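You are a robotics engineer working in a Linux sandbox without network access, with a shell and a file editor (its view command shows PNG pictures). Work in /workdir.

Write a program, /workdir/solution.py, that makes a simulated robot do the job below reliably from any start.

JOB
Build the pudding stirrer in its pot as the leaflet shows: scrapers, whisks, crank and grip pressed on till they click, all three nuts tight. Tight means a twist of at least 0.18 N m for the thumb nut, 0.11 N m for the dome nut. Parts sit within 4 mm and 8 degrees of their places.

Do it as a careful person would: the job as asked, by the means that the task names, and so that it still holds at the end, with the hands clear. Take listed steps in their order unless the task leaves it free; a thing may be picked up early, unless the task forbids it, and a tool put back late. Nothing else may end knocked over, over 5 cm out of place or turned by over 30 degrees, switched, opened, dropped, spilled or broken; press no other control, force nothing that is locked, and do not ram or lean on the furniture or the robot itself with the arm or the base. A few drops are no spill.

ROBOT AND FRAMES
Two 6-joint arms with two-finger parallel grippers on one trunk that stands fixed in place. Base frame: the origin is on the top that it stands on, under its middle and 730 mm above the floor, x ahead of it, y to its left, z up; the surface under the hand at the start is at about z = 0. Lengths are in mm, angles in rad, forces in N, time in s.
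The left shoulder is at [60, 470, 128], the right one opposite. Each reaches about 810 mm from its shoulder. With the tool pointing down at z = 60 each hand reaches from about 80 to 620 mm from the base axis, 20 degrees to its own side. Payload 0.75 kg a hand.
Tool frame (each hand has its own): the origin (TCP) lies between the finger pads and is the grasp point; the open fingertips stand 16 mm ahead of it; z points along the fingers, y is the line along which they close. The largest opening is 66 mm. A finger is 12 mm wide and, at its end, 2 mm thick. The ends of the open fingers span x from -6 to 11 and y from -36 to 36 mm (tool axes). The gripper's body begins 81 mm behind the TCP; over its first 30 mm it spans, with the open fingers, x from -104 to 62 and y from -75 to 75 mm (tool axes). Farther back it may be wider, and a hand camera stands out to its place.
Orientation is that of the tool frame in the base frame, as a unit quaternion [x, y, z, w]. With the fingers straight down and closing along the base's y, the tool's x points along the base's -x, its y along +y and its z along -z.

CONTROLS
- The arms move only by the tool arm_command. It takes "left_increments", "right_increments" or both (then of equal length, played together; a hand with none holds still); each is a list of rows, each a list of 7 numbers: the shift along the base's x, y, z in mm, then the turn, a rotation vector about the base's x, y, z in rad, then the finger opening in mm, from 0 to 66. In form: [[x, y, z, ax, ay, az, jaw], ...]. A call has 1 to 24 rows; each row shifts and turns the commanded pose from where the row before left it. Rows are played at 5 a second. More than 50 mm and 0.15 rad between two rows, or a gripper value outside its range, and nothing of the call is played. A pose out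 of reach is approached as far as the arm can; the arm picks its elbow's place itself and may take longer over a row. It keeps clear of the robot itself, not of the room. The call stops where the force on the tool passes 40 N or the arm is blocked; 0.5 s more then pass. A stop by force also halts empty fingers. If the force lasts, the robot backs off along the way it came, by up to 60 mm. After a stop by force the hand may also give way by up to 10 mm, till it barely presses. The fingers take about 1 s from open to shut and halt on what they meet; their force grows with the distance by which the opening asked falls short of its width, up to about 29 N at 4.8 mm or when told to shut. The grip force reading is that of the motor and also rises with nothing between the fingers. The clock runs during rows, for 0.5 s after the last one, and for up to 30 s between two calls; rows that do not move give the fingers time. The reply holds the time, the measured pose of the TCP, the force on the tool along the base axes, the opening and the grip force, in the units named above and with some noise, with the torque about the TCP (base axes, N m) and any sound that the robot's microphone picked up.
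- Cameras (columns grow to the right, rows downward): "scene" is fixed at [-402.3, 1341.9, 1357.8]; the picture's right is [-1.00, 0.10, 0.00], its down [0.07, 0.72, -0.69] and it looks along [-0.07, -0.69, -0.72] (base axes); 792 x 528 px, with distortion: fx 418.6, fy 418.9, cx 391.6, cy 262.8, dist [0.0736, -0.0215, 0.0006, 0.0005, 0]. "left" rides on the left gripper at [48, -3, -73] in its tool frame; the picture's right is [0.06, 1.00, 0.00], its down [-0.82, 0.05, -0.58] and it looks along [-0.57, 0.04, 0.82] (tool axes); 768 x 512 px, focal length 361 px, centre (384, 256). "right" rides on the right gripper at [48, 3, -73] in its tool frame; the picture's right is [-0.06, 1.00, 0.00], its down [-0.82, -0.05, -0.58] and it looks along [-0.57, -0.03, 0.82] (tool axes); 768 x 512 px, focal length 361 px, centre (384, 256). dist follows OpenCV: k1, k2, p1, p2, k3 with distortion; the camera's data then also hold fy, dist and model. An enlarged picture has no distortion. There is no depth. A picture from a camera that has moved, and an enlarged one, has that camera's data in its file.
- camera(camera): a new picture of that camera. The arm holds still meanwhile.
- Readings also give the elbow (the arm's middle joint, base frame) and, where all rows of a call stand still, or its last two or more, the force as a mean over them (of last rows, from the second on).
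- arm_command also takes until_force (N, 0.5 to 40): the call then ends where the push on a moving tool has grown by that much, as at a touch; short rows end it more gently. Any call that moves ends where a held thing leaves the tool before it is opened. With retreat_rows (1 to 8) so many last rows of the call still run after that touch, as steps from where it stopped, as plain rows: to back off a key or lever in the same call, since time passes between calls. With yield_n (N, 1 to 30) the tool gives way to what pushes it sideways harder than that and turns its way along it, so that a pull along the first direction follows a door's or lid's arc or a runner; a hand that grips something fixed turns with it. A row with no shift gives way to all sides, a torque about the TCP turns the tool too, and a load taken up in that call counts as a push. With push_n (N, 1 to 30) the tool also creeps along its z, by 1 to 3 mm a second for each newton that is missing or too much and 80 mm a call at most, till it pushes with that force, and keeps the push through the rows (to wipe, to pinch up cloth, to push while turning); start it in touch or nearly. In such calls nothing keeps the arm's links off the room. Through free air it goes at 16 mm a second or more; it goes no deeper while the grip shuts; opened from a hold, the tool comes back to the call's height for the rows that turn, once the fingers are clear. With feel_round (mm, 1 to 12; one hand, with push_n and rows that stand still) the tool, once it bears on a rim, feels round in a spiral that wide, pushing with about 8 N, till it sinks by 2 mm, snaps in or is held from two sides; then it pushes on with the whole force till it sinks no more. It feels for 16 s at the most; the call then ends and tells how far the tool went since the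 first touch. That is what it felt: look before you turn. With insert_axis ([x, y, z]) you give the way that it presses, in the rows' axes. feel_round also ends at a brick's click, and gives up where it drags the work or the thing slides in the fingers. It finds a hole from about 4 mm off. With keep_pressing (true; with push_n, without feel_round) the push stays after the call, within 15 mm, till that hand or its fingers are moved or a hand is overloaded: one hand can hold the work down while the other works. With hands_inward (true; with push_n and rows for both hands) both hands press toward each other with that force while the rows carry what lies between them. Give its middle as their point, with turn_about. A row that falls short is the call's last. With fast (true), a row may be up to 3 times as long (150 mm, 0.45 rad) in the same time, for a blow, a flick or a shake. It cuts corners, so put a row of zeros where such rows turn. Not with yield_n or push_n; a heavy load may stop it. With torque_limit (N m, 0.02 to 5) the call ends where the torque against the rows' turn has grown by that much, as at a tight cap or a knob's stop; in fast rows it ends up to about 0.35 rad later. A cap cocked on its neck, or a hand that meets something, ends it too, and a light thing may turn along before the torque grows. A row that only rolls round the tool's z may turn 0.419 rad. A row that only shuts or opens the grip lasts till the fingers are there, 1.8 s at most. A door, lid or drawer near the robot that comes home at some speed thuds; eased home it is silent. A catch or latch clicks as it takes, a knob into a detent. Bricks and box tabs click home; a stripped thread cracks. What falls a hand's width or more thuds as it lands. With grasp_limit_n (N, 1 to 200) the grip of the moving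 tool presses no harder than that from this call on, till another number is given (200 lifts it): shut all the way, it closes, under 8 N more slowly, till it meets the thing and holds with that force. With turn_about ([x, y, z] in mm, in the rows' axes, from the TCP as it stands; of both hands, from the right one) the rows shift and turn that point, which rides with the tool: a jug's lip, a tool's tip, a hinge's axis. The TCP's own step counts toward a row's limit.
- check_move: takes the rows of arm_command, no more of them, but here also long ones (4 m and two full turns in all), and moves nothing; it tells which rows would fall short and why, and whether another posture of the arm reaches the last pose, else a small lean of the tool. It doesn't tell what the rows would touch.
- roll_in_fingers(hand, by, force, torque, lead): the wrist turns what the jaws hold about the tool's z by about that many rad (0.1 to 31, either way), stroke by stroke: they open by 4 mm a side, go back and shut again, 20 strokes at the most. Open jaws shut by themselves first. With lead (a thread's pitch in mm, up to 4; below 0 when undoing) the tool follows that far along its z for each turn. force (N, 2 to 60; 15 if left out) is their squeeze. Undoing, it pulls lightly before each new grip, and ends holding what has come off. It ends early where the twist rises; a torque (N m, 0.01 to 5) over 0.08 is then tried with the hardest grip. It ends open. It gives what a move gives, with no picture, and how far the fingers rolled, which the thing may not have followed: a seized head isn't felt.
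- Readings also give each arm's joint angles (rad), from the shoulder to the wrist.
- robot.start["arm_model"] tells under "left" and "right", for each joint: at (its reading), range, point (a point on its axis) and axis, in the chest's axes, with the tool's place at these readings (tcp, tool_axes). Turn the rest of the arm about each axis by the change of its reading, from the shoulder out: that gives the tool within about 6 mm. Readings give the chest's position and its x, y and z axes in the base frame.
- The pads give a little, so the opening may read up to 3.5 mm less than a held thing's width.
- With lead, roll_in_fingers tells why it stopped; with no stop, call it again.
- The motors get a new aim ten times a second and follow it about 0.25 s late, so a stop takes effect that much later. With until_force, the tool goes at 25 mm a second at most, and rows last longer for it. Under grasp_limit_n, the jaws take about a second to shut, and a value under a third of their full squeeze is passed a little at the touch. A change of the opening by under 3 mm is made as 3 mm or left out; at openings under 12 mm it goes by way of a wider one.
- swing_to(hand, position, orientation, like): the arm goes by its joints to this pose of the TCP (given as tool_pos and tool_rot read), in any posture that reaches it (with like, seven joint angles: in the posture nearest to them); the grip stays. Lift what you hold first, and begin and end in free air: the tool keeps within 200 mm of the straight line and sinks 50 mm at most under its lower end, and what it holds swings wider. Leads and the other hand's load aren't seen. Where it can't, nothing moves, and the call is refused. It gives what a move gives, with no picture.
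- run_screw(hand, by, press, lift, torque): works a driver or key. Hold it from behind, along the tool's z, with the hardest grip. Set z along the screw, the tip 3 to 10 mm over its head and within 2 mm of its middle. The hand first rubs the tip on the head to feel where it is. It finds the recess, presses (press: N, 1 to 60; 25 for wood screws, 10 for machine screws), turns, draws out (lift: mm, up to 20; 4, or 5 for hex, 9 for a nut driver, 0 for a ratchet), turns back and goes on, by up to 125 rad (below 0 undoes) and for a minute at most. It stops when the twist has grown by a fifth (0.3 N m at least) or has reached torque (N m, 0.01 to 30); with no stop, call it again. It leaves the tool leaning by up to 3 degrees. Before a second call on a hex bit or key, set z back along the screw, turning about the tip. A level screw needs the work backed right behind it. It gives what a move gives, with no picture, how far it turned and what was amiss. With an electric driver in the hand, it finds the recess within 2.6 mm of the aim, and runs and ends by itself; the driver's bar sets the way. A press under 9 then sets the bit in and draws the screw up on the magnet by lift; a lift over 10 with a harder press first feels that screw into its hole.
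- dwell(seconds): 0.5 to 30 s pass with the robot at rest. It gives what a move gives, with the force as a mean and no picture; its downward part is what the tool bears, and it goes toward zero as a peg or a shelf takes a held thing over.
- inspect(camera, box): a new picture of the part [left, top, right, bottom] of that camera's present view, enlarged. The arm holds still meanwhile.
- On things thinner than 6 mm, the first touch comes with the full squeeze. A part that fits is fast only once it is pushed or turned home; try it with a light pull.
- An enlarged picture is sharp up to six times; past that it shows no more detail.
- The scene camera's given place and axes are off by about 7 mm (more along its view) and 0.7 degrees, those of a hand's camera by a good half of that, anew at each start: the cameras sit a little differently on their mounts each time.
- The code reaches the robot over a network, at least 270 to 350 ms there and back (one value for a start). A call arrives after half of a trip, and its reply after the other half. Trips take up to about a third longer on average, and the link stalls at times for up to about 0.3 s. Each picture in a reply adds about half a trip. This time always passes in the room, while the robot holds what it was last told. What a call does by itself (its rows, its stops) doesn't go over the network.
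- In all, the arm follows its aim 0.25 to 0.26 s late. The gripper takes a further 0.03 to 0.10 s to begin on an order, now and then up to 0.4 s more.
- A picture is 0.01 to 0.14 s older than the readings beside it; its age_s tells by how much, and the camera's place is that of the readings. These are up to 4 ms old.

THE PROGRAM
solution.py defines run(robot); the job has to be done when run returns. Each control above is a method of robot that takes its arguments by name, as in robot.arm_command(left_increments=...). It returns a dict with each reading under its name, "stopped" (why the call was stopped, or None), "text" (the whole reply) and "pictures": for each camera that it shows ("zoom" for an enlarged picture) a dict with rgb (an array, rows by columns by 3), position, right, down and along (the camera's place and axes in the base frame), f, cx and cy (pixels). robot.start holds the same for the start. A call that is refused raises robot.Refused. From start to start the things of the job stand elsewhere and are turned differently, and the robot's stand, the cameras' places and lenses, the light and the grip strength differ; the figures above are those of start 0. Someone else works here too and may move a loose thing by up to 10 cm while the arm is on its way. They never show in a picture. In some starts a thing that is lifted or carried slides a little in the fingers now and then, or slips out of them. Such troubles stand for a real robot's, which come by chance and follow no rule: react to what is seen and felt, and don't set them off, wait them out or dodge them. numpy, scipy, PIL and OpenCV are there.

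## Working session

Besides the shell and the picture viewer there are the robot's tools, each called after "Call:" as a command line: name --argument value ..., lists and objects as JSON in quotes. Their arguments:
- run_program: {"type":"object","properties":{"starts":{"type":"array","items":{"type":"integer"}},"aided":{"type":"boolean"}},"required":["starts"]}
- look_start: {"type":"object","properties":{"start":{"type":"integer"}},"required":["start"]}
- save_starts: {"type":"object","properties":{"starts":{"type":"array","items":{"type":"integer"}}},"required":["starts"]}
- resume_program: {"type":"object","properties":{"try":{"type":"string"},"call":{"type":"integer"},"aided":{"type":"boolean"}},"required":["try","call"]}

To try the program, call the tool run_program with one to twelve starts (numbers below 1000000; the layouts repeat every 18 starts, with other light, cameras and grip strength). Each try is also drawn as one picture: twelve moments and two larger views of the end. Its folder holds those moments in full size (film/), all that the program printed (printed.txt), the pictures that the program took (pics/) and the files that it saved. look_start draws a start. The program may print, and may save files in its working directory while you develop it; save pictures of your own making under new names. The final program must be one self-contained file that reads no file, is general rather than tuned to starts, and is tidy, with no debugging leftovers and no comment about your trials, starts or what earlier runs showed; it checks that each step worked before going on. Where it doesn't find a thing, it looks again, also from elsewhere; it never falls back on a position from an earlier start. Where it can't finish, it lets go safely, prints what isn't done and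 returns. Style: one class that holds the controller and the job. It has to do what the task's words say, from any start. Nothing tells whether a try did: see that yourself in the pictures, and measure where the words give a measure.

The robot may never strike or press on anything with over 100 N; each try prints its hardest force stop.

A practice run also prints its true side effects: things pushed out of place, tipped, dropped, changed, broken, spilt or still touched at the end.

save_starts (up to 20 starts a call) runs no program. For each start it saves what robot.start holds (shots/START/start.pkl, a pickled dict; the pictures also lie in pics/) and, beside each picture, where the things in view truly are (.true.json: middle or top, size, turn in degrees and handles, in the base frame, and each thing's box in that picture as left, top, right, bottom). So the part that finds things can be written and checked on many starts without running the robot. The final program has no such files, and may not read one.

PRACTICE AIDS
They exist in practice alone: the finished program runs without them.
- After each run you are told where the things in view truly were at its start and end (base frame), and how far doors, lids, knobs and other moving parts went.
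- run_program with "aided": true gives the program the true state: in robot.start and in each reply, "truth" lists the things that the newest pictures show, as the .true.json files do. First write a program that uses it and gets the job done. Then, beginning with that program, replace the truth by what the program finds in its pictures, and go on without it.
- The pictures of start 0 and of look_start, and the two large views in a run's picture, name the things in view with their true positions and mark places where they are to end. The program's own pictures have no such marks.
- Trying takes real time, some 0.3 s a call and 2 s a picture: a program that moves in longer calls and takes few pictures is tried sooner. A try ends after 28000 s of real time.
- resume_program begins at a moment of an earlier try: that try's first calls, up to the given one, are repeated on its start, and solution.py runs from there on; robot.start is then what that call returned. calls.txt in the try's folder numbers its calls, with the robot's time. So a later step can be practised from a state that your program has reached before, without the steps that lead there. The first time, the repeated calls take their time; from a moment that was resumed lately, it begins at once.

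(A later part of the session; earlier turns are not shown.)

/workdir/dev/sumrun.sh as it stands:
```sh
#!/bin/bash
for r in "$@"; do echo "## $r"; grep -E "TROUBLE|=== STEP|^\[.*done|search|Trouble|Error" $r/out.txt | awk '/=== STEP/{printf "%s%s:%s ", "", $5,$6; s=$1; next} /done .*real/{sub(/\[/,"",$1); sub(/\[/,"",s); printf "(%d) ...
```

Call:
run_program --starts '[1030,1031,1032,1033,1034,1035,1036,1037,1040]' --aided true

```text
start 1030: the program ran to its end; ended at 2936 s after 1408 calls; force stops 0; side effects: none; picture: runs/055_start1030/film.png
truly, at the start (base frame, mm): stirring pot middle [365.0, 15.0, 52.0], turned -90.0 degrees; stirrer paddle middle [435.0, 290.0, 71.0], turned -45.0 degrees; half lid middle [418.0, -277.0, 22.0], turned 1.0 degrees; half lid middle [409.0, -420.0, 22.0], turned -36.0 degrees; wooden bridge middle [363.0, -194.0, 24.0], turned 1.0 degrees; shaft bush middle [283.0, -473.0, 11.0], turned 106.0 degrees; pot scraper middle [257.0, 437.0, 17.0], turned -4.0 degrees; whisk cage middle [290.0, 349.0, 27.0], turned 33.0 degrees; thumb nut middle [330.0, 230.0, 17.0], turned -90.0 degrees; pot scraper middle [210.0, 171.0, 14.0], turned 178.0 degrees; whisk cage middle [314.0, 475.0, 17.0], turned 62.0 degrees; thumb nut middle [151.0, 200.0, 7.0], turned -124.0 degrees; stirrer crank middle [294.0, -292.0, 27.0], turned -89.0 degrees; dome nut middle [173.0, -413.0, 10.0], turned -164.0 degrees; wooden grip middle [115.0, -254.0, 12.0], turned -160.0 degrees; bridge board middle [364.0, -294.0, 9.0], turned -89.0 degrees
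truly, at the end (base frame, mm): stirring pot middle [177.0, -27.0, 52.0], turned -86.0 degrees; stirrer paddle middle [177.0, -25.0, 66.0], turned -85.0 degrees; half lid middle [230.0, -23.0, 86.0], turned -86.0 degrees; half lid middle [124.0, -29.0, 86.0], turned 94.0 degrees; wooden bridge middle [176.0, -26.0, 86.0], turned 94.0 degrees; shaft bush middle [176.0, -25.0, 92.0], turned 88.0 degrees; pot scraper middle [182.0, -85.0, 38.0], turned -84.0 degrees; whisk cage middle [223.0, -21.0, 41.0], turned 5.0 degrees; thumb nut middle [170.0, 77.0, 99.0], turned -77.0 degrees; whisk cage middle [131.0, -29.0, 41.0], turned 26.0 degrees; thumb nut middle [184.0, -131.0, 99.0], turned 76.0 degrees; stirrer crank middle [179.0, -53.0, 119.0], turned -85.0 degrees; dome nut middle [177.0, -25.0, 127.0], turned -22.0 degrees; wooden grip middle [182.0, -84.0, 132.0], turned -13.0 degrees; bridge board middle [364.0, -294.0, 9.0], turned -89.0 degrees; paddle board middle [365.0, 310.0, 5.0], turned -90.0 degrees

start 1031: the program ran to its end; ended at 2926 s after 1366 calls; force stops 0; side effects: none; picture: runs/055_start1031/film.png
truly, at the start (base frame, mm): stirring pot middle [371.0, -86.0, 52.0], turned -90.0 degrees; stirrer paddle middle [435.0, 190.0, 71.0], turned -45.0 degrees; half lid middle [420.0, -374.0, 22.0], turned 0.0 degrees; half lid middle [477.0, -554.0, 19.0], turned -14.0 degrees; wooden bridge middle [365.0, -290.0, 24.0], turned 0.0 degrees; shaft bush middle [355.0, -471.0, 21.0], turned 11.0 degrees; pot scraper middle [245.0, 211.0, 17.0], turned 42.0 degrees; whisk cage middle [330.0, 210.0, 41.0], turned -90.0 degrees; thumb nut middle [330.0, 130.0, 17.0], turned -90.0 degrees; pot scraper middle [227.0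, 92.0, 17.0], turned -44.0 degrees; whisk cage middle [264.0, 372.0, 16.0], turned 169.0 degrees; thumb nut middle [486.0, -67.0, 7.0], turned -3.0 degrees; stirrer crank middle [295.0, -388.0, 27.0], turned -90.0 degrees; dome nut middle [329.0, -559.0, 10.0], turned -76.0 degrees; wooden grip middle [294.0, -568.0, 12.0], turned -86.0 degrees; bridge board middle [365.0, -390.0, 9.0], turned -90.0 degrees
truly, at the end (base frame, mm): stirring pot middle [210.0, -7.0, 52.0], turned -87.0 degrees; stirrer paddle middle [210.0, -9.0, 66.0], turned -86.0 degrees; half lid middle [157.0, -11.0, 86.0], turned 93.0 degrees; half lid middle [263.0, -5.0, 86.0], turned -87.0 degrees; wooden bridge middle [209.0, -8.0, 86.0], turned 93.0 degrees; shaft bush middle [210.0, -8.0, 92.0], turned 134.0 degrees; pot scraper middle [214.0, -69.0, 38.0], turned 94.0 degrees; whisk cage middle [164.0, -12.0, 41.0], turned -36.0 degrees; thumb nut middle [204.0, 97.0, 99.0], turned -155.0 degrees; pot scraper middle [206.0, 51.0, 38.0], turned -86.0 degrees; thumb nut middle [216.0, -111.0, 99.0], turned -80.0 degrees; stirrer crank middle [212.0, -37.0, 119.0], turned -86.0 degrees; dome nut middle [210.0, -9.0, 127.0], turned 4.0 degrees; wooden grip middle [214.0, -68.0, 132.0], turned 137.0 degrees; bridge board middle [365.0, -390.0, 9.0], turned -90.0 degrees; paddle board middle [365.0, 210.0, 5.0], turned -90.0 degrees

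start 1032: the program ran to its end; ended at 2743 s after 1333 calls; force stops 0; side effects: none; picture: runs/055_start1032/film.png
truly, at the start (base frame, mm): stirring pot middle [389.0, -82.0, 52.0], turned -90.0 degrees; stirrer paddle middle [435.0, 190.0, 71.0], turned -45.0 degrees; half lid middle [411.0, -369.0, 22.0], turned 2.0 degrees; half lid middle [441.0, -508.0, 22.0], turned -147.0 degrees; wooden bridge middle [352.0, -287.0, 24.0], turned 2.0 degrees; shaft bush middle [320.0, -582.0, 11.0], turned 157.0 degrees; pot scraper middle [318.0, 350.0, 13.0], turned 90.0 degrees; whisk cage middle [330.0, 210.0, 41.0], turned -90.0 degrees; thumb nut middle [330.0, 130.0, 17.0], turned -90.0 degrees; pot scraper middle [230.0, 125.0, 17.0], turned -44.0 degrees; whisk cage middle [259.0, 285.0, 27.0], turned -24.0 degrees; thumb nut middle [259.0, 339.0, 17.0], turned 56.0 degrees; stirrer crank middle [286.0, -387.0, 27.0], turned -88.0 degrees; dome nut middle [187.0, -309.0, 15.0], turned 140.0 degrees; wooden grip middle [275.0, -548.0, 12.0], turned -60.0 degrees; bridge board middle [356.0, -386.0, 9.0], turned -88.0 degrees
truly, at the end (base frame, mm): stirring pot middle [206.0, -17.0, 52.0], turned -90.0 degrees; stirrer paddle middle [206.0, -18.0, 66.0], turned -90.0 degrees; half lid middle [152.0, -18.0, 86.0], turned 90.0 degrees; half lid middle [259.0, -17.0, 86.0], turned -90.0 degrees; wooden bridge middle [205.0, -18.0, 86.0], turned 90.0 degrees; shaft bush middle [206.0, -17.0, 92.0], turned -97.0 degrees; pot scraper middle [207.0, 42.0, 38.0], turned -91.0 degrees; whisk cage middle [160.0, -17.0, 41.0], turned -23.0 degrees; thumb nut middle [205.0, 87.0, 99.0], turned -87.0 degrees; pot scraper middle [206.0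, -78.0, 38.0], turned -90.0 degrees; whisk cage middle [252.0, -18.0, 41.0], turned 16.0 degrees; thumb nut middle [206.0, -121.0, 99.0], turned 174.0 degrees; stirrer crank middle [206.0, -46.0, 119.0], turned -91.0 degrees; dome nut middle [206.0, -18.0, 127.0], turned 111.0 degrees; wooden grip middle [206.0, -77.0, 132.0], turned -75.0 degrees; bridge board middle [356.0, -386.0, 9.0], turned -88.0 degrees

start 1033: the program ran to its end; ended at 3278 s after 1531 calls; force stops 0; side effects: none; picture: runs/055_start1033/film.png
truly, at the start (base frame, mm): stirring pot middle [381.0, 106.0, 52.0], turned -88.0 degrees; stirrer paddle middle [435.0, 390.0, 71.0], turned -45.0 degrees; half lid middle [420.0, -174.0, 22.0], turned 0.0 degrees; half lid middle [420.0, -272.0, 22.0], turned 0.0 degrees; wooden bridge middle [365.0, -90.0, 24.0], turned 0.0 degrees; shaft bush middle [224.0, -322.0, 21.0], turned 170.0 degrees; pot scraper middle [167.0, 322.0, 7.0], turned -6.0 degrees; whisk cage middle [330.0, 410.0, 41.0], turned -90.0 degrees; thumb nut middle [330.0, 330.0, 17.0], turned -90.0 degrees; pot scraper middle [177.0, 253.0, 7.0], turned 102.0 degrees; whisk cage middle [261.0, 532.0, 27.0], turned -163.0 degrees; thumb nut middle [206.0, 565.0, 7.0], turned 172.0 degrees; stirrer crank middle [295.0, -188.0, 27.0], turned -90.0 degrees; dome nut middle [377.0, -371.0, 10.0], turned 58.0 degrees; wooden grip middle [161.0, -113.0, 12.0], turned -122.0 degrees; paddle board middle [365.0, 410.0, 5.0], turned -90.0 degrees
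truly, at the end (base frame, mm): stirring pot middle [176.0, 42.0, 52.0], turned -89.0 degrees; stirrer paddle middle [177.0, 41.0, 66.0], turned -88.0 degrees; half lid middle [229.0, 45.0, 86.0], turned -88.0 degrees; half lid middle [123.0, 41.0, 86.0], turned 91.0 degrees; wooden bridge middle [176.0, 41.0, 86.0], turned 91.0 degrees; shaft bush middle [177.0, 41.0, 92.0], turned -111.0 degrees; whisk cage middle [223.0, 42.0, 41.0], turned 159.0 degrees; thumb nut middle [174.0, 146.0, 99.0], turned -173.0 degrees; whisk cage middle [131.0, 39.0, 41.0], turned 112.0 degrees; thumb nut middle [179.0, -62.0, 99.0], turned 136.0 degrees; stirrer crank middle [178.0, 13.0, 119.0], turned -88.0 degrees; dome nut middle [177.0, 41.0, 127.0], turned 102.0 degrees; wooden grip middle [179.0, -18.0, 132.0], turned 124.0 degrees; paddle board middle [365.0, 410.0, 5.0], turned -90.0 degrees; bridge board middle [365.0, -190.0, 9.0], turned -90.0 degrees

start 1034: the program ran to its end; ended at 3217 s after 1540 calls; force stops 0; side effects: none; picture: runs/055_start1034/film.png
truly, at the start (base frame, mm): stirring pot middle [395.0, -81.0, 52.0], turned -85.0 degrees; stirrer paddle middle [435.0, 190.0, 71.0], turned -45.0 degrees; half lid middle [420.0, -374.0, 22.0], turned 0.0 degrees; half lid middle [515.0, -477.0, 22.0], turned 16.0 degrees; wooden bridge middle [365.0, -290.0, 24.0], turned 0.0 degrees; shaft bush middle [327.0, -583.0, 11.0], turned -72.0 degrees; pot scraper middle [324.0, 369.0, 7.0], turned 109.0 degrees; whisk cage middle [281.0, 269.0, 27.0], turned -60.0 degrees; thumb nut middle [330.0, 130.0, 17.0], turned -90.0 degrees; pot scraper middle [271.0, 158.0, 17.0], turned -24.0 degrees; whisk cage middle [173.0,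 327.0, 17.0], turned -150.0 degrees; thumb nut middle [194.0, 97.0, 7.0], turned -167.0 degrees; stirrer crank middle [295.0, -388.0, 27.0], turned -90.0 degrees; dome nut middle [183.0, -503.0, 10.0], turned 148.0 degrees; wooden grip middle [240.0, -501.0, 22.0], turned -112.0 degrees; paddle board middle [365.0, 210.0, 5.0], turned -90.0 degrees
truly, at the end (base frame, mm): stirring pot middle [187.0, -6.0, 52.0], turned -85.0 degrees; stirrer paddle middle [188.0, -6.0, 66.0], turned -86.0 degrees; half lid middle [240.0, -2.0, 86.0], turned -85.0 degrees; half lid middle [134.0, -12.0, 86.0], turned 95.0 degrees; wooden bridge middle [187.0, -7.0, 86.0], turned 95.0 degrees; shaft bush middle [187.0, -6.0, 92.0], turned 50.0 degrees; pot scraper middle [184.0, 54.0, 38.0], turned -87.0 degrees; whisk cage middle [234.0, -3.0, 41.0], turned -36.0 degrees; thumb nut middle [177.0, 97.0, 99.0], turned -119.0 degrees; pot scraper middle [192.0, -66.0, 38.0], turned 94.0 degrees; whisk cage middle [142.0, -9.0, 41.0], turned 52.0 degrees; thumb nut middle [196.0, -110.0, 99.0], turned -7.0 degrees; stirrer crank middle [190.0, -34.0, 119.0], turned -86.0 degrees; dome nut middle [188.0, -6.0, 127.0], turned 126.0 degrees; wooden grip middle [192.0, -65.0, 132.0], turned -32.0 degrees; bridge board middle [365.0, -390.0, 9.0], turned -90.0 degrees

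start 1035: the program ran to its end; ended at 16657 s after 9568 calls; force stops 0; side effects: none; picture: runs/055_start1035/film.png
truly, at the start (base frame, mm): stirring pot middle [404.0, 7.0, 52.0], turned -90.0 degrees; stirrer paddle middle [435.0, 290.0, 71.0], turned -45.0 degrees; half lid middle [420.0, -274.0, 22.0], turned 0.0 degrees; half lid middle [507.0, -418.0, 22.0], turned -150.0 degrees; wooden bridge middle [365.0, -190.0, 24.0], turned 0.0 degrees; shaft bush middle [167.0, -397.0, 11.0], turned 96.0 degrees; pot scraper middle [232.0, 476.0, 7.0], turned 12.0 degrees; whisk cage middle [330.0, 310.0, 41.0], turned -90.0 degrees; thumb nut middle [330.0, 230.0, 17.0], turned -90.0 degrees; pot scraper middle [248.0, 273.0, 17.0], turned 80.0 degrees; whisk cage middle [190.0, 422.0, 17.0], turned 142.0 degrees; thumb nut middle [192.0, 246.0, 7.0], turned 66.0 degrees; stirrer crank middle [295.0, -288.0, 27.0], turned -90.0 degrees; dome nut middle [244.0, -416.0, 20.0], turned 102.0 degrees; wooden grip middle [249.0, -245.0, 23.0], turned -27.0 degrees; paddle board middle [365.0, 310.0, 5.0], turned -90.0 degrees
truly, at the end (base frame, mm): stirring pot middle [202.0, -83.0, 52.0], turned -107.0 degrees; stirrer paddle middle [201.0, -83.0, 66.0], turned -106.0 degrees; half lid middle [418.0, -283.0, 22.0], turned 2.0 degrees; half lid middle [512.0, -423.0, 22.0], turned -147.0 degrees; wooden bridge middle [202.0, -83.0, 86.0], turned 73.0 degrees; shaft bush middle [202.0, -83.0, 92.0], turned 124.0 degrees; whisk cage middle [157.0, -70.0, 41.0], turned -73.0 degrees; thumb nut middle [232.0, 16.0, 99.0], turned -135.0 degrees; pot scraper middle [184.0, -141.0, 38.0], turned 74.0 degrees; whisk cage middle [245.0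, -96.0, 41.0], turned 35.0 degrees; thumb nut middle [172.0, -183.0, 99.0], turned 91.0 degrees; stirrer crank middle [294.0, -302.0, 27.0], turned -88.0 degrees; dome nut middle [249.0, -433.0, 20.0], turned 104.0 degrees; wooden grip middle [244.0, -268.0, 22.0], turned -107.0 degrees; bridge board middle [364.0, -301.0, 9.0], turned -88.0 degrees; paddle board middle [365.0, 310.0, 5.0], turned -90.0 degrees

start 1036: the program ran to its end; ended at 3418 s after 1584 calls; force stops 0; side effects: none; picture: runs/055_start1036/film.png
truly, at the start (base frame, mm): stirring pot middle [365.0, -35.0, 52.0], turned -90.0 degrees; stirrer paddle middle [435.0, 240.0, 71.0], turned -45.0 degrees; half lid middle [420.0, -324.0, 22.0], turned 0.0 degrees; half lid middle [420.0, -422.0, 22.0], turned 0.0 degrees; wooden bridge middle [365.0, -240.0, 24.0], turned 0.0 degrees; shaft bush middle [216.0, -454.0, 21.0], turned 47.0 degrees; pot scraper middle [168.0, 180.0, 7.0], turned -149.0 degrees; whisk cage middle [281.0, 281.0, 27.0], turned -144.0 degrees; thumb nut middle [330.0, 180.0, 17.0], turned -90.0 degrees; pot scraper middle [256.0, 409.0, 13.0], turned 16.0 degrees; whisk cage middle [200.0, 408.0, 17.0], turned 179.0 degrees; thumb nut middle [276.0, 215.0, 17.0], turned 69.0 degrees; stirrer crank middle [295.0, -338.0, 27.0], turned -90.0 degrees; dome nut middle [173.0, -262.0, 10.0], turned -117.0 degrees; wooden grip middle [346.0, -528.0, 12.0], turned 168.0 degrees; paddle board middle [365.0, 260.0, 5.0], turned -90.0 degrees
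truly, at the end (base frame, mm): stirring pot middle [202.0, -12.0, 52.0], turned -87.0 degrees; stirrer paddle middle [203.0, -13.0, 66.0], turned -89.0 degrees; half lid middle [255.0, -11.0, 86.0], turned -88.0 degrees; half lid middle [148.0, -16.0, 86.0], turned 93.0 degrees; wooden bridge middle [201.0, -13.0, 86.0], turned 93.0 degrees; shaft bush middle [202.0, -13.0, 92.0], turned 139.0 degrees; pot scraper middle [204.0, -73.0, 38.0], turned 91.0 degrees; whisk cage middle [249.0, -12.0, 41.0], turned 129.0 degrees; thumb nut middle [197.0, 92.0, 99.0], turned -124.0 degrees; thumb nut middle [207.0, -116.0, 99.0], turned 139.0 degrees; stirrer crank middle [203.0, -41.0, 119.0], turned -89.0 degrees; dome nut middle [203.0, -13.0, 127.0], turned -1.0 degrees; wooden grip middle [203.0, -72.0, 132.0], turned -105.0 degrees; bridge board middle [365.0, -340.0, 9.0], turned -90.0 degrees; paddle board middle [365.0, 260.0, 5.0], turned -90.0 degrees

start 1037: the program ran to its end; ended at 4275 s after 1908 calls; force stops 0; side effects: none; picture: runs/055_start1037/film.png
truly, at the start (base frame, mm): stirring pot middle [365.0, -85.0, 52.0], turned -90.0 degrees; stirrer paddle middle [435.0, 190.0, 71.0], turned -45.0 degrees; half lid middle [409.0, -374.0, 22.0], turned 1.0 degrees; half lid middle [364.0, -560.0, 20.0], turned 62.0 degrees; wooden bridge middle [353.0, -291.0, 24.0], turned 1.0 degrees; shaft bush middle [218.0, -562.0, 15.0], turned 17.0 degrees; pot scraper middle [183.0, 329.0, 12.0], turned -99.0 degrees; whisk cage middle [330.0, 210.0, 41.0], turned -90.0 degrees; thumb nut middle [330.0, 130.0, 17.0], turned -90.0 degrees; pot scraper middle [334.0, 359.0, 13.0], turned -33.0 degrees; whisk cage middle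 [265.0, 140.0, 27.0], turned 44.0 degrees; thumb nut middle [187.0, 46.0, 7.0], turned -89.0 degrees; stirrer crank middle [284.0, -389.0, 27.0], turned -89.0 degrees; dome nut middle [185.0, -317.0, 10.0], turned -153.0 degrees; wooden grip middle [217.0, -483.0, 22.0], turned 7.0 degrees; bridge board middle [354.0, -391.0, 9.0], turned -89.0 degrees
truly, at the end (base frame, mm): stirring pot middle [188.0, -3.0, 52.0], turned -85.0 degrees; stirrer paddle middle [191.0, -4.0, 66.0], turned -85.0 degrees; half lid middle [136.0, -8.0, 86.0], turned 94.0 degrees; half lid middle [241.0, -1.0, 86.0], turned -86.0 degrees; wooden bridge middle [189.0, -4.0, 86.0], turned 95.0 degrees; shaft bush middle [190.0, -3.0, 92.0], turned -172.0 degrees; pot scraper middle [196.0, -63.0, 38.0], turned 95.0 degrees; thumb nut middle [197.0, -107.0, 99.0], turned -59.0 degrees; thumb nut middle [180.0, 100.0, 99.0], turned -23.0 degrees; stirrer crank middle [193.0, -31.0, 119.0], turned -85.0 degrees; dome nut middle [191.0, -4.0, 127.0], turned -79.0 degrees; wooden grip middle [196.0, -62.0, 132.0], turned -63.0 degrees; bridge board middle [355.0, -390.0, 9.0], turned -90.0 degrees; paddle board middle [365.0, 210.0, 5.0], turned -90.0 degrees

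start 1040: the program ran to its end; ended at 3557 s after 1599 calls; force stops 0; side effects: none; picture: runs/055_start1040/film.png
truly, at the start (base frame, mm): stirring pot middle [365.0, 115.0, 52.0], turned -90.0 degrees; stirrer paddle middle [427.0, 387.0, 71.0], turned -46.0 degrees; half lid middle [409.0, -190.0, 22.0], turned -177.0 degrees; half lid middle [263.0, -383.0, 19.0], turned 93.0 degrees; wooden bridge middle [357.0, -106.0, 24.0], turned 2.0 degrees; shaft bush middle [380.0, -358.0, 11.0], turned -79.0 degrees; pot scraper middle [149.0, 334.0, 7.0], turned -92.0 degrees; whisk cage middle [323.0, 408.0, 41.0], turned -91.0 degrees; thumb nut middle [322.0, 328.0, 17.0], turned -91.0 degrees; pot scraper middle [157.0, 287.0, 7.0], turned 21.0 degrees; whisk cage middle [256.0, 427.0, 27.0], turned -12.0 degrees; thumb nut middle [217.0, 341.0, 17.0], turned 113.0 degrees; stirrer crank middle [290.0, -207.0, 27.0], turned -88.0 degrees; dome nut middle [331.0, -362.0, 10.0], turned 74.0 degrees; wooden grip middle [145.0, -96.0, 12.0], turned -149.0 degrees; bridge board middle [360.0, -206.0, 9.0], turned -88.0 degrees
truly, at the end (base frame, mm): stirring pot middle [171.0, 19.0, 52.0], turned -90.0 degrees; stirrer paddle middle [172.0, 19.0, 66.0], turned -88.0 degrees; half lid middle [118.0, 20.0, 86.0], turned 90.0 degrees; half lid middle [223.0, 19.0, 86.0], turned -90.0 degrees; wooden bridge middle [170.0, 19.0, 86.0], turned 90.0 degrees; shaft bush middle [171.0, 19.0, 92.0], turned -35.0 degrees; whisk cage middle [126.0, 17.0, 41.0], turned -61.0 degrees; thumb nut middle [170.0, -85.0, 99.0], turned -10.0 degrees; pot scraper middle [174.0, -41.0, 38.0], turned 92.0 degrees; whisk cage middle [218.0, 20.0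, 41.0], turned -15.0 degrees; thumb nut middle [172.0, 123.0, 99.0], turned 174.0 degrees; stirrer crank middle [173.0, -9.0, 119.0], turned -88.0 degrees; dome nut middle [172.0, 19.0, 127.0], turned -105.0 degrees; wooden grip middle [174.0, -40.0, 132.0], turned -58.0 degrees; paddle board middle [358.0, 407.0, 5.0], turned -91.0 degrees; bridge board middle [361.0, -206.0, 9.0], turned -88.0 degrees
```

```bash
cd /workdir; dev/sumrun.sh runs/055_start* | cut -c1-260 | grep -v '^$'; grep "hemming_in" runs/055*/out.txt | grep -v None
```

```text
## runs/055_start1030
0:pot (28) 1:paddle (73) 2:scraper (65) 3:scraper (63) 4:whisk 
   [362 758s]   search whisk -> None  9s
(72) 5:whisk (57) 6:bridge (42) 7:bush (71) 8:thumb (174) 9:thumb (188) 10:lid (64) 11:lid (41) 12:crank (65) 13:dome (200) 14:grip (62) 15:crank's (36) 
## runs/055_start1031
0:pot 
   [123 321s] TROUBLE the scraper has been moved ['draw_pot', 'put_aside', 'pick', 'arrive']
(83) 1:paddle (61) 2:scraper (62) 3:scraper (65) 4:whisk (68) 5:whisk (45) 6:bridge (41) 7:bush (58) 8:thumb (167) 9:thumb (173) 10:lid (60) 11:lid (46) 12:crank (71) 13:dome (173) 14:grip (66) 15:crank's (33) 
## runs/055_start1032
0:pot (49) 1:paddle (65) 2:scraper (59) 3:scraper (66) 4:whisk (64) 5:whisk (49) 6:bridge (39) 7:bush (58) 8:thumb (171) 9:thumb (173) 10:lid (56) 11:lid (47) 12:crank (64) 13:dome (175) 14:grip (59) 15:crank's (37) 
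## runs/055_start1033
0:pot (55) 1:paddle (45) 2:scraper (58) 3:scraper (68) 4:whisk (104) 5:whisk 
   [457 917s]   search whisk -> None  9s
   [457 917s] TROUBLE the whisk has been moved ['install', 'put_on', 'fetch', 'pick', 'arrive']
(101) 6:bridge (52) 7:bush (68) 8:thumb (164) 9:thumb (184) 10:lid 
   [1029 2219s] TROUBLE the lid has slipped out of the fingers ['install', 'put_on', 'fetch', 'pick', 'play', 'order']
(94) 11:lid (60) 12:crank 
   [1167 2512s] TROUBLE the crank has slipped out of the fingers ['install', 'put_on', '<lambda>', 'slide_on', 'hover', 'arrive', 'travel', 'play', 'order']
(110) 13:dome (173) 14:grip (70) 15:crank's (36) 
## runs/055_start1034
0:pot 
   [141 331s]   search thumb nut -> None  
   [141 331s] TROUBLE the thumb nut has been moved ['draw_pot', 'put_aside', 'pick', 'arrive']
(92) 1:paddle (54) 2:scraper (62) 3:scraper (68) 4:whisk 
   [419 897s]   search whisk -> None  8s
(95) 5:whisk 
   [500 1053s] TROUBLE the whisk does not sit in the fingers as it should ['install', 'put_on', 'fetch', 'hand_over', 'measure_held']
   [510 1084s] TROUBLE the whisk does not sit in the fingers as it should ['install', 'put_on', 'fetch', 'hand_over', 'measure_held']
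   [552 1202s]   search whisk -> None  9s
(136) 6:bridge (42) 7:bush (58) 8:thumb (156) 9:thumb (180) 10:lid (66) 11:lid (49) 12:crank (67) 13:dome (208) 14:grip (71) 15:crank's (36) 
## runs/055_start1035
0:pot (30) 1:paddle (69) 2:scraper (69) 3:scraper (146) 4:whisk (95) 5:whisk 
   [541 958s] TROUBLE the whisk has missed its peg ['install', 'put_on', 'clip_on']
(72) 6:bridge (41) 7:bush (55) 8:thumb (166) 9:thumb 
   [873 1688s] TROUBLE the thumb nut has slipped out of the fingers ['install', 'put_on', 'thread_on', 'slide_on', 'hover', 'arrive', 'travel', 'play', 'order']
   [904 1763s]   search thumb nut -> None  
   [2170 3947s] TROUBLE the thumb nut does not get tight ['install', 'tighten_thumb_nut', 'tighten']
   [3409 6067s] TROUBLE the thumb nut does not get tight ['install', 'tighten_thumb_nut', 'tighten']
   [4639 8156s] TROUBLE the thumb nut does not get tight ['install', 'tighten_thumb_nut', 'tighten']
   [5883 10294s] TROUBLE the thumb nut does not get tight ['install', 'tighten_thumb_nut', 'tighten']
   [7114 12422s] TROUBLE the thumb nut does not get tight ['install', 'tighten_thumb_nut', 'tighten']
   [8337 14523s] TROUBLE the thumb nut does not get tight ['install', 'tighten_thumb_nut', 'tighten']
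   [9564 16647s] TROUBLE the thumb nut does not get tight ['install', 'tighten_thumb_nut', 'tighten']
step();:b.step=k+1; 
       raise Trouble("it went wrong too often")
   <run_path>.Trouble: it went wrong too often
## runs/055_start1036
   [325 836s]   search whisk -> None  85s
0:pot (30) 1:paddle (56) 2:scraper (61) 3:scraper (74) 4:whisk 
   [585 1311s]   search whisk -> None  9s
(93) 5:whisk (55) 6:bridge (39) 7:bush (49) 8:thumb (178) 9:thumb (163) 10:lid (57) 11:lid (44) 12:crank (73) 13:dome (186) 14:grip (63) 15:crank's (36) 
## runs/055_start1037
   [308 774s] TROUBLE the dome nut is nowhere to be seen ['<lambda>', 'search']
   [334 840s]   search dome nut -> None  
0:pot (53) 1:paddle (56) 2:scraper (56) 3:scraper (58) 4:whisk (62) 5:whisk 
   [773 1815s]   search whisk -> None  70s
(187) 6:bridge (40) 7:bush (81) 8:thumb (161) 9:thumb (169) 10:lid (61) 11:lid 
   [1355 3075s]   search lid -> None  
   [1355 3075s] TROUBLE the lid has been moved ['install', 'put_on', 'fetch', 'pick', 'arrive']
   [1382 3138s] TROUBLE the lid has slipped out of the fingers ['install', 'put_on', 'lay_on_rim', 'hover', 'arrive', 'travel', 'play', 'order']
   [1412 3211s]   search lid -> None  
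(125) 12:crank (64) 13:dome 
   [1658 3767s]   search dome nut -> None  36s
(298) 14:grip (62) 15:crank's (38) 
## runs/055_start1040
   [250 622s]   search whisk -> None  67s
0:pot (51) 1:paddle (53) 2:scraper (60) 3:scraper (59) 4:whisk (62) 5:whisk 
   [572 1266s]   search whisk -> None  9s
(73) 6:bridge (43) 7:bush (56) 8:thumb (162) 9:thumb (183) 10:lid (67) 11:lid (48) 12:crank 
   [1197 2631s] TROUBLE the crank has slipped out of the fingers ['install', 'put_on', '<lambda>', 'slide_on', 'hover', 'arrive', 'travel', 'play', 'order']
(114) 13:dome 
   [1311 2888s] TROUBLE something is in the way of the right hand ['install', 'put_on', 'fetch', 'pick', 'close_in', 'settle']
   [1332 2942s] TROUBLE something is in the way of the right hand ['install', 'put_on', 'fetch', 'pick', 'close_in', 'settle']
(210) 14:grip (57) 15:crank's (41) 
```

```bash
cd /workdir; sed -n '/STEP 9/,$p' runs/055_start1035/out.txt | grep -v "fit group\|settle\|wind\|roll" | cut -c1-170 | head -60; echo; sed -n '/STEP 9/,$p' runs/055_start1035/out.txt | grep "roll\|pull_tight" | cut -c1-150 | head -90
```

```text
[836 1621s] === STEP 9 thumb nut
[837 1621s]   permits left T[195.9 247.7 25.4] -> True  
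[838 1621s]   permits left T[195.7 247.8 24. ] -> True  
[839 1621s]   permits left T[195.6 247.8 23.3] -> True  
[840 1621s]   permits left T[195.5 247.8 21.9] -> True  
[841 1621s]   permits left T[195.3 247.9 20.4] -> True  
[841 1621s]   choose_grasp thumb nut -> (0.34,left,T[195.3 247.9 20.4],46.60) lean 7 
[856 1661s]     fit thumb nut [199, 200, 201] 0.67 at [193.83 248.15   2.18] d [-0.03 -0.1   0.15] r [ -3.4  -6.8 -22.1] tilt 0.2 yaw 156.8
[856 1661s]     close thumb nut [199, 200, 201] 0.69 at [193.68 248.17   2.28] d [-0.07  0.01  0.09] col 0.87 tilt 0.5 yaw 172.1
[856 1661s]   hemming_in thumb nut -> None  
[857 1661s]   permits left T[193.9 248.2 25.8] -> True  
[858 1661s]   permits left T[193.9 248.2 24.5] -> True  
[859 1661s]   permits left T[193.9 248.2 24.8] -> True  
[860 1661s]   permits left T[193.9 248.2 23.1] -> True  
[861 1661s]   permits left T[193.8 248.2 21.8] -> True  
[862 1661s]   permits left T[198.9 246.1 21.1] -> True  
[863 1661s]   permits left T[198.7 247.5 20. ] -> True  
[863 1661s]   choose_grasp thumb nut . -> (3.76,left,T[198.7 247.5 20. ],46.59) lean 26 
[865 1672s]     fit thumb nut [202] 0.73 at [193.76 248.42   2.32] d [0.07 0.24 0.05] r [ 0.1 -0.1 -0. ] tilt 0.4 yaw 172.1
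[870 1682s]   take_hold left thumb nut -> None w 25.3 span 26.6 
[872 1684s]     fit thumb nut [203] 0.73 at [193.63 249.59  34.92] d [ 0.37  0.25 -0.5 ] r [-0.2  0.1 -0.7] tilt 0.6 yaw 172.8
[872 1684s]     fit thumb nut [203] 0.73 at [193.34 249.7   35.45] d [ 0.36  0.02 -0.4 ] r [-0.1  1.2 -0.6] tilt 1.8 yaw 173.3
[872 1684s]     fit thumb nut [203] 0.73 at [193.39 249.62  35.03] d [ 0.52  0.24 -0.55] r [-0.2  1.1 -0.7] tilt 1.5 yaw 172.8
[872 1684s]   fetch thumb nut . -> (left,T[103.5  0.  92. ]) lean 25 
[873 1688s] TROUBLE the thumb nut has slipped out of the fingers ['install', 'put_on', 'thread_on', 'slide_on', 'hover', 'arrive', 'travel', 'play', 'order']
[876 1694s]   draw_back -> None  
[889 1727s]     fit thumb nut [207, 208, 209] 0.18 at [234.01 164.55  14.62] d [ 0.19 -1.4  -2.  ] r [-55.1  25.3  -3.2] tilt 63.5 yaw 179.7
[889 1727s]     close thumb nut [207, 208, 209] 0.18 at [233.39 164.24  15.2 ] d [-0.98 -1.92 -0.89] col -0.00 tilt 58.5 yaw 6.8
[904 1763s]     fit thumb nut [214, 215, 216] 0.70 at [163.1  178.01   2.41] d [0.51 0.08 0.64] r [ 0.6 -5.1 14.1] tilt 0.8 yaw -164.5
[904 1763s]     close thumb nut [214, 215, 216] 0.71 at [163.11 177.95   2.3 ] d [ 0.06 -0.07 -0.11] col 0.96 tilt 1.1 yaw -172.1
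[904 1763s]   search thumb nut -> None  
[904 1763s]   hemming_in thumb nut -> None  
[905 1763s]   permits left T[163.4 177.7 22. ] -> True  
[906 1763s]   permits left T[163.4 177.7 21.7] -> True  
[907 1763s]   permits left T[158.5 177.1 20. ] -> True  
[907 1763s]   choose_grasp thumb nut . -> (3.85,left,T[158.5 177.1 20. ],46.59) lean 25 
[910 1777s]     fit thumb nut [217] 0.82 at [162.79 178.1    2.04] d [-0.33  0.15 -0.25] r [-0.  -0.1 -0. ] tilt 1.1 yaw -172.1
[913 1782s]   take_hold left thumb nut -> None w 26.0 span 26.6 
[915 1785s]     fit thumb nut [218] 0.84 at [162.89 177.76  27.29] d [-0.15  0.17  0.05] r [-0.1 -0.  -0.3] tilt 1.0 yaw -171.9
[915 1785s]     fit thumb nut [218] 0.84 at [162.77 177.7   27.25] d [-0.07  0.02  0.01] r [-0.1 -0.6 -0.3] tilt 1.5 yaw -171.7
[915 1785s]     fit thumb nut [218] 0.84 at [162.77 177.74  27.25] d [-0.22  0.17  0.06] r [-0.1 -0.6 -0.3] tilt 1.5 yaw -171.9
[915 1785s]   fetch thumb nut . -> (left,T[103.5  0.  92. ]) lean 26 11s
[920 1800s]     fit thumb nut [220] 0.80 at [ 225.3  -116.38  117.15] d [-0.04 -0.02 -0.11] r [0.1 0.  0.5] tilt 3.1 yaw 66.8
[920 1800s]     fit thumb nut [220] 0.80 at [ 225.29 -116.43  117.12] d [0.01 0.   0.04] r [0.  0.3 0.1] tilt 3.0 yaw 66.8
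[920 1800s]     fit thumb nut [220] 0.80 at [ 225.28 -116.43  117.16] d [-0.01 -0.02 -0.11] r [0.1 0.3 0.5] tilt 3.1 yaw 66.8
[928 1816s]     fit thumb nut [221] 0.83 at [ 224.37 -114.04  109.47] d [-0.15  0.06  0.37] r [-0.2  0.  -0.7] tilt 1.3 yaw 67.9
[928 1816s]     fit thumb nut [221] 0.83 at [ 224.29 -114.07  109.47] d [0.02 0.03 0.01] r [-0.1  0.2 -0.4] tilt 1.6 yaw 68.2
[928 1816s]     fit thumb nut [221] 0.83 at [ 224.35 -114.08  109.44] d [-0.14  0.06  0.4 ] r [-0.2  0.3 -0.6] tilt 1.3 yaw 67.8
[928 1816s]     fit thumb nut [221] 0.79 at [ 224.49 -114.06  109.83] d [-0.01  0.    0.03] r [-0.  0. -0.] tilt 0.9 yaw 67.3
[930 1820s]   lower left T[ 224.5 -114.2  94.8] -> 10.18 [-0.72  0.99 10.2 ] ['stopped in row 1 (left hand): the force on the tool changed by as much as w'] 
[931 1832s]   feel_home left T[ 224.5 -114.2  94.8] 8 -> -0.12 [-1.65  0.55 -0.12] ['the left tool went since the first touch: [-1.9, 2.7, -10.1]', 'stopped in row 6 (lef
[941 1858s]     fit thumb nut [222, 223, 224] 0.70 at [ 223.99 -114.17   94.13] d [ 1.21 -0.8  -0.51] r [ 2.5  0.3 13.7] tilt 1.5 yaw 80.6
[941 1858s]   sits_right thumb nut T[ 224.5 -114.2  94.8] 10.00 -> True [-0.15  0.43 -0.64] 
[954 1889s]     fit thumb nut [228, 229, 230] 0.69 at [ 224.01 -114.26   94.06] d [-0.11 -0.13 -0.06] r [ 0.6  0.8 10.4] tilt 1.9 yaw 77.4
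[962 1904s]     fit thumb nut [231] 0.82 at [ 223.61 -114.6    92.9 ] d [-0.4  -0.35 -1.16] r [ 0. -0. -0.] tilt 0.0 yaw -0.0
[974 1942s]     fit thumb nut [232] 0.81 at [ 223.06 -113.94   93.13] d [-0.55  0.66  0.23] r [ 0.  0. -0.] tilt 0.1 yaw -0.0
[1007 1982s]   pull_tight right thumb nut 0.18 -> False  
[1010 1985s]     fit thumb nut [233] 0.81 at [ 222.43 -115.5    93.19] d [-0.63 -1.56  0.06] r [-0. -0. -0.] tilt 0.1 yaw -0.0
[1022 2022s]     fit thumb nut [234] 0.83 at [ 222.41 -114.18   93.19] d [-0.02  1.32 -0.  ] r [-0.  0.  0.] tilt 0.0 yaw 0.0
[1056 2064s]   pull_tight right thumb nut 0.18 -> False  

[970 1936s]   roll right 5.40 True tw 0.00 j6 2.69 [ 223.73 -115.24  113.37] []
[978 1948s]   roll right 0.03 True tw -0.00 j6 -1.97 [ 218.77 -114.57  112.41] []
[979 1949s]   roll right 0.03 True tw 0.01 j6 -1.94 [ 218.75 -114.8   112.53] []
[980 1950s]   roll right 0.03 True tw 0.04 j6 -1.91 [ 218.77 -114.6   112.67] []
[981 1952s]   roll right 0.03 True tw -0.01 j6 -1.88 [ 219.01 -114.66  112.71] []
[982 1953s]   roll right 0.03 True tw 0.05 j6 -1.85 [ 218.83 -114.37  112.7 ] []
[983 1954s]   roll right 0.03 True tw 0.07 j6 -1.82 [ 218.85 -114.27  112.81] []
[984 1955s]   roll right 0.03 True tw 0.02 j6 -1.79 [ 218.85 -114.21  112.8 ] []
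[985 1956s]   roll right 0.03 True tw 0.08 j6 -1.76 [ 218.75 -114.03  112.9 ] []
[986 1957s]   roll right 0.03 True tw 0.03 j6 -1.73 [ 218.8  -113.81  112.87] []
[987 1958s]   roll right 0.03 True tw 0.02 j6 -1.70 [ 218.9  -113.71  113.14] []
[988 1960s]   roll right 0.03 True tw 0.06 j6 -1.67 [ 218.88 -113.56  113.22] []
[989 1961s]   roll right 0.03 True tw 0.02 j6 -1.64 [ 218.89 -113.47  113.23] []
[990 1962s]   roll right 0.03 True tw 0.02 j6 -1.61 [ 218.94 -113.35  113.23] []
[991 1963s]   roll right 0.03 True tw 0.06 j6 -1.58 [ 219.09 -113.03  113.34] []
[992 1964s]   roll right 0.03 True tw 0.04 j6 -1.55 [ 219.12 -112.91  113.28] []
[993 1965s]   roll right 0.03 True tw 0.02 j6 -1.52 [ 219.22 -112.79  113.32] []
[994 1966s]   roll right 0.03 True tw 0.05 j6 -1.49 [ 219.22 -112.72  113.4 ] []
[995 1967s]   roll right 0.03 True tw -0.01 j6 -1.46 [ 219.33 -112.57  113.36] []
[996 1969s]   roll right 0.03 True tw 0.02 j6 -1.43 [ 219.29 -112.5   113.34] []
[997 1970s]   roll right 0.03 True tw 0.03 j6 -1.40 [ 219.35 -112.46  113.57] []
[998 1971s]   roll right 0.03 True tw 0.01 j6 -1.36 [ 219.37 -112.41  113.63] []
[999 1972s]   roll right 0.03 True tw 0.06 j6 -1.34 [ 219.35 -112.34  113.77] []
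[1000 1973s]   roll right 0.03 True tw -0.00 j6 -1.31 [ 219.42 -112.19  113.86] []
[1001 1974s]   roll right 0.03 True tw 0.01 j6 -1.27 [ 219.54 -112.15  113.94] []
[1002 1976s]   roll right 0.03 True tw 0.04 j6 -1.25 [ 219.54 -112.06  113.89] []
[1003 1977s]   roll right 0.03 True tw 0.03 j6 -1.22 [ 219.6  -112.    114.08] []
[1004 1978s]   roll right 0.03 True tw 0.01 j6 -1.18 [ 219.65 -111.97  114.04] []
[1005 1979s]   roll right 0.03 True tw 0.05 j6 -1.15 [ 219.66 -111.94  114.14] []
[1006 1980s]   roll right 0.03 True tw 0.05 j6 -1.13 [ 219.81 -111.97  114.22] []
[1007 1982s]   roll right 0.03 True tw 0.07 j6 -1.10 [ 219.78 -111.77  114.35] []
[1007 1982s]   pull_tight right thumb nut 0.18 -> False  
[1018 2016s]   roll right 5.40 True tw 0.01 j6 2.70 [ 223.24 -114.87  113.36] []
[1027 2030s]   roll right 0.03 True tw 0.05 j6 -1.96 [ 218.03 -114.73  113.34] []
[1028 2032s]   roll right 0.03 True tw 0.01 j6 -1.92 [ 218.08 -114.72  113.44] []
[1029 2033s]   roll right 0.03 True tw -0.03 j6 -1.89 [ 218.76 -115.03  113.42] []
[1030 2034s]   roll right 0.03 True tw 0.03 j6 -1.87 [ 218.06 -114.55  113.53] []
[1031 2035s]   roll right 0.03 True tw 0.00 j6 -1.84 [ 217.95 -114.75  113.48] []
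[1032 2036s]   roll right 0.03 True tw 0.04 j6 -1.81 [ 218.08 -114.56  113.7 ] []
[1033 2037s]   roll right 0.03 True tw 0.01 j6 -1.77 [ 218.14 -114.6   113.88] []
[1034 2038s]   roll right 0.03 True tw 0.02 j6 -1.74 [ 218.19 -114.42  114.02] []
[1035 2039s]   roll right 0.03 True tw 0.01 j6 -1.72 [ 218.37 -114.33  114.12] []
[1036 2041s]   roll right 0.03 True tw 0.03 j6 -1.69 [ 218.48 -114.27  114.23] []
[1037 2042s]   roll right 0.03 True tw 0.07 j6 -1.66 [ 218.31 -114.06  114.3 ] []
[1038 2043s]   roll right 0.03 True tw 0.07 j6 -1.63 [ 218.48 -113.89  114.45] []
[1039 2044s]   roll right 0.03 True tw -0.01 j6 -1.60 [ 218.53 -113.85  114.52] []
[1040 2045s]   roll right 0.03 True tw 0.02 j6 -1.57 [ 218.32 -113.53  114.74] []
[1041 2046s]   roll right 0.03 True tw 0.03 j6 -1.54 [ 218.36 -113.46  114.72] []
[1042 2047s]   roll right 0.03 True tw -0.00 j6 -1.51 [ 218.39 -113.37  114.83] []
[1043 2049s]   roll right 0.03 True tw 0.04 j6 -1.48 [ 218.39 -113.2   114.79] []
[1044 2050s]   roll right 0.03 True tw 0.03 j6 -1.45 [ 218.48 -113.08  114.84] []
[1045 2051s]   roll right 0.03 True tw 0.03 j6 -1.42 [ 218.58 -113.18  114.83] []
[1046 2052s]   roll right 0.03 True tw 0.03 j6 -1.39 [ 218.71 -113.03  114.79] []
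[1047 2053s]   roll right 0.03 True tw -0.01 j6 -1.36 [ 218.69 -112.93  114.81] []
[1048 2054s]   roll right 0.03 True tw 0.06 j6 -1.33 [ 218.86 -112.85  114.74] []
[1049 2056s]   roll right 0.03 True tw 0.03 j6 -1.30 [ 218.91 -112.77  114.83] []
[1050 2057s]   roll right 0.03 True tw 0.03 j6 -1.26 [ 219.   -112.68  114.92] []
[1051 2058s]   roll right 0.03 True tw 0.04 j6 -1.24 [ 219.01 -112.51  115.03] []
[1052 2059s]   roll right 0.03 True tw 0.02 j6 -1.21 [ 219.1  -112.43  114.99] []
[1053 2060s]   roll right 0.03 True tw 0.03 j6 -1.18 [ 219.11 -112.36  115.07] []
[1054 2061s]   roll right 0.03 True tw 0.07 j6 -1.15 [ 219.16 -112.42  115.2 ] []
[1055 2063s]   roll right 0.03 True tw 0.09 j6 -1.12 [ 219.18 -112.28  115.32] []
[1056 2064s]   roll right 0.03 True tw -0.01 j6 -1.09 [ 219.32 -112.33  115.38] []
[1056 2064s]   pull_tight right thumb nut 0.18 -> False  
[1069 2104s]   roll right 5.40 True tw 0.03 j6 2.69 [ 222.58 -115.53  111.62] []
[1079 2121s]   roll right 0.03 True tw 0.04 j6 -1.97 [ 218.3  -115.23  113.03] []
[1080 2122s]   roll right 0.03 True tw 0.05 j6 -1.94 [ 218.22 -115.03  113.  ] []
[1081 2123s]   roll right 0.03 True tw 0.00 j6 -1.90 [ 218.96 -115.33  112.99] []
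[1082 2124s]   roll right 0.03 True tw 0.04 j6 -1.88 [ 218.45 -115.1   113.02] []
[1083 2125s]   roll right 0.03 True tw 0.05 j6 -1.84 [ 218.49 -115.21  113.19] []
[1084 2127s]   roll right 0.03 True tw 0.04 j6 -1.81 [ 218.41 -114.96  113.26] []
[1085 2128s]   roll right 0.03 True tw 0.00 j6 -1.77 [ 218.79 -115.16  113.16] []
[1086 2129s]   roll right 0.03 True tw 0.08 j6 -1.76 [ 218.33 -114.72  113.28] []
[1087 2130s]   roll right 0.03 True tw 0.04 j6 -1.72 [ 218.4  -115.04  113.26] []
[1088 2131s]   roll right 0.03 True tw 0.05 j6 -1.69 [ 218.37 -114.91  113.46] []
[1089 2132s]   roll right 0.03 True tw 0.07 j6 -1.66 [ 218.47 -114.79  113.52] []
[1090 2133s]   roll right 0.03 True tw 0.07 j6 -1.63 [ 218.56 -114.71  113.4 ] []
[1091 2134s]   roll right 0.03 True tw 0.03 j6 -1.61 [ 218.51 -114.67  113.55] []
[1092 2136s]   roll right 0.03 True tw 0.00 j6 -1.58 [ 218.61 -114.58  113.65] []
[1093 2137s]   roll right 0.03 True tw 0.03 j6 -1.54 [ 218.61 -114.51  113.72] []
[1094 2138s]   roll right 0.03 True tw 0.02 j6 -1.51 [ 218.58 -114.34  113.85] []
[1095 2139s]   roll right 0.03 True tw 0.03 j6 -1.48 [ 218.61 -113.99  113.88] []
[1096 2140s]   roll right 0.03 True tw -0.00 j6 -1.45 [ 218.62 -113.9   113.98] []
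[1097 2141s]   roll right 0.03 True tw 0.04 j6 -1.42 [ 218.7  -113.92  113.97] []
[1098 2142s]   roll right 0.03 True tw 0.02 j6 -1.39 [ 218.7  -113.74  114.07] []
[1099 2143s]   roll right 0.03 True tw 0.02 j6 -1.36 [ 218.7  -113.72  114.17] []
[1100 2145s]   roll right 0.03 True tw -0.02 j6 -1.33 [ 218.82 -113.6   114.17] []
[1101 2146s]   roll right 0.03 True tw 0.02 j6 -1.30 [ 218.86 -113.49  114.24] []
[1102 2147s]   roll right 0.03 True tw -0.01 j6 -1.26 [ 218.95 -113.4   114.25] []
[1103 2148s]   roll right 0.03 True tw 0.02 j6 -1.24 [ 218.97 -113.41  114.33] []
```

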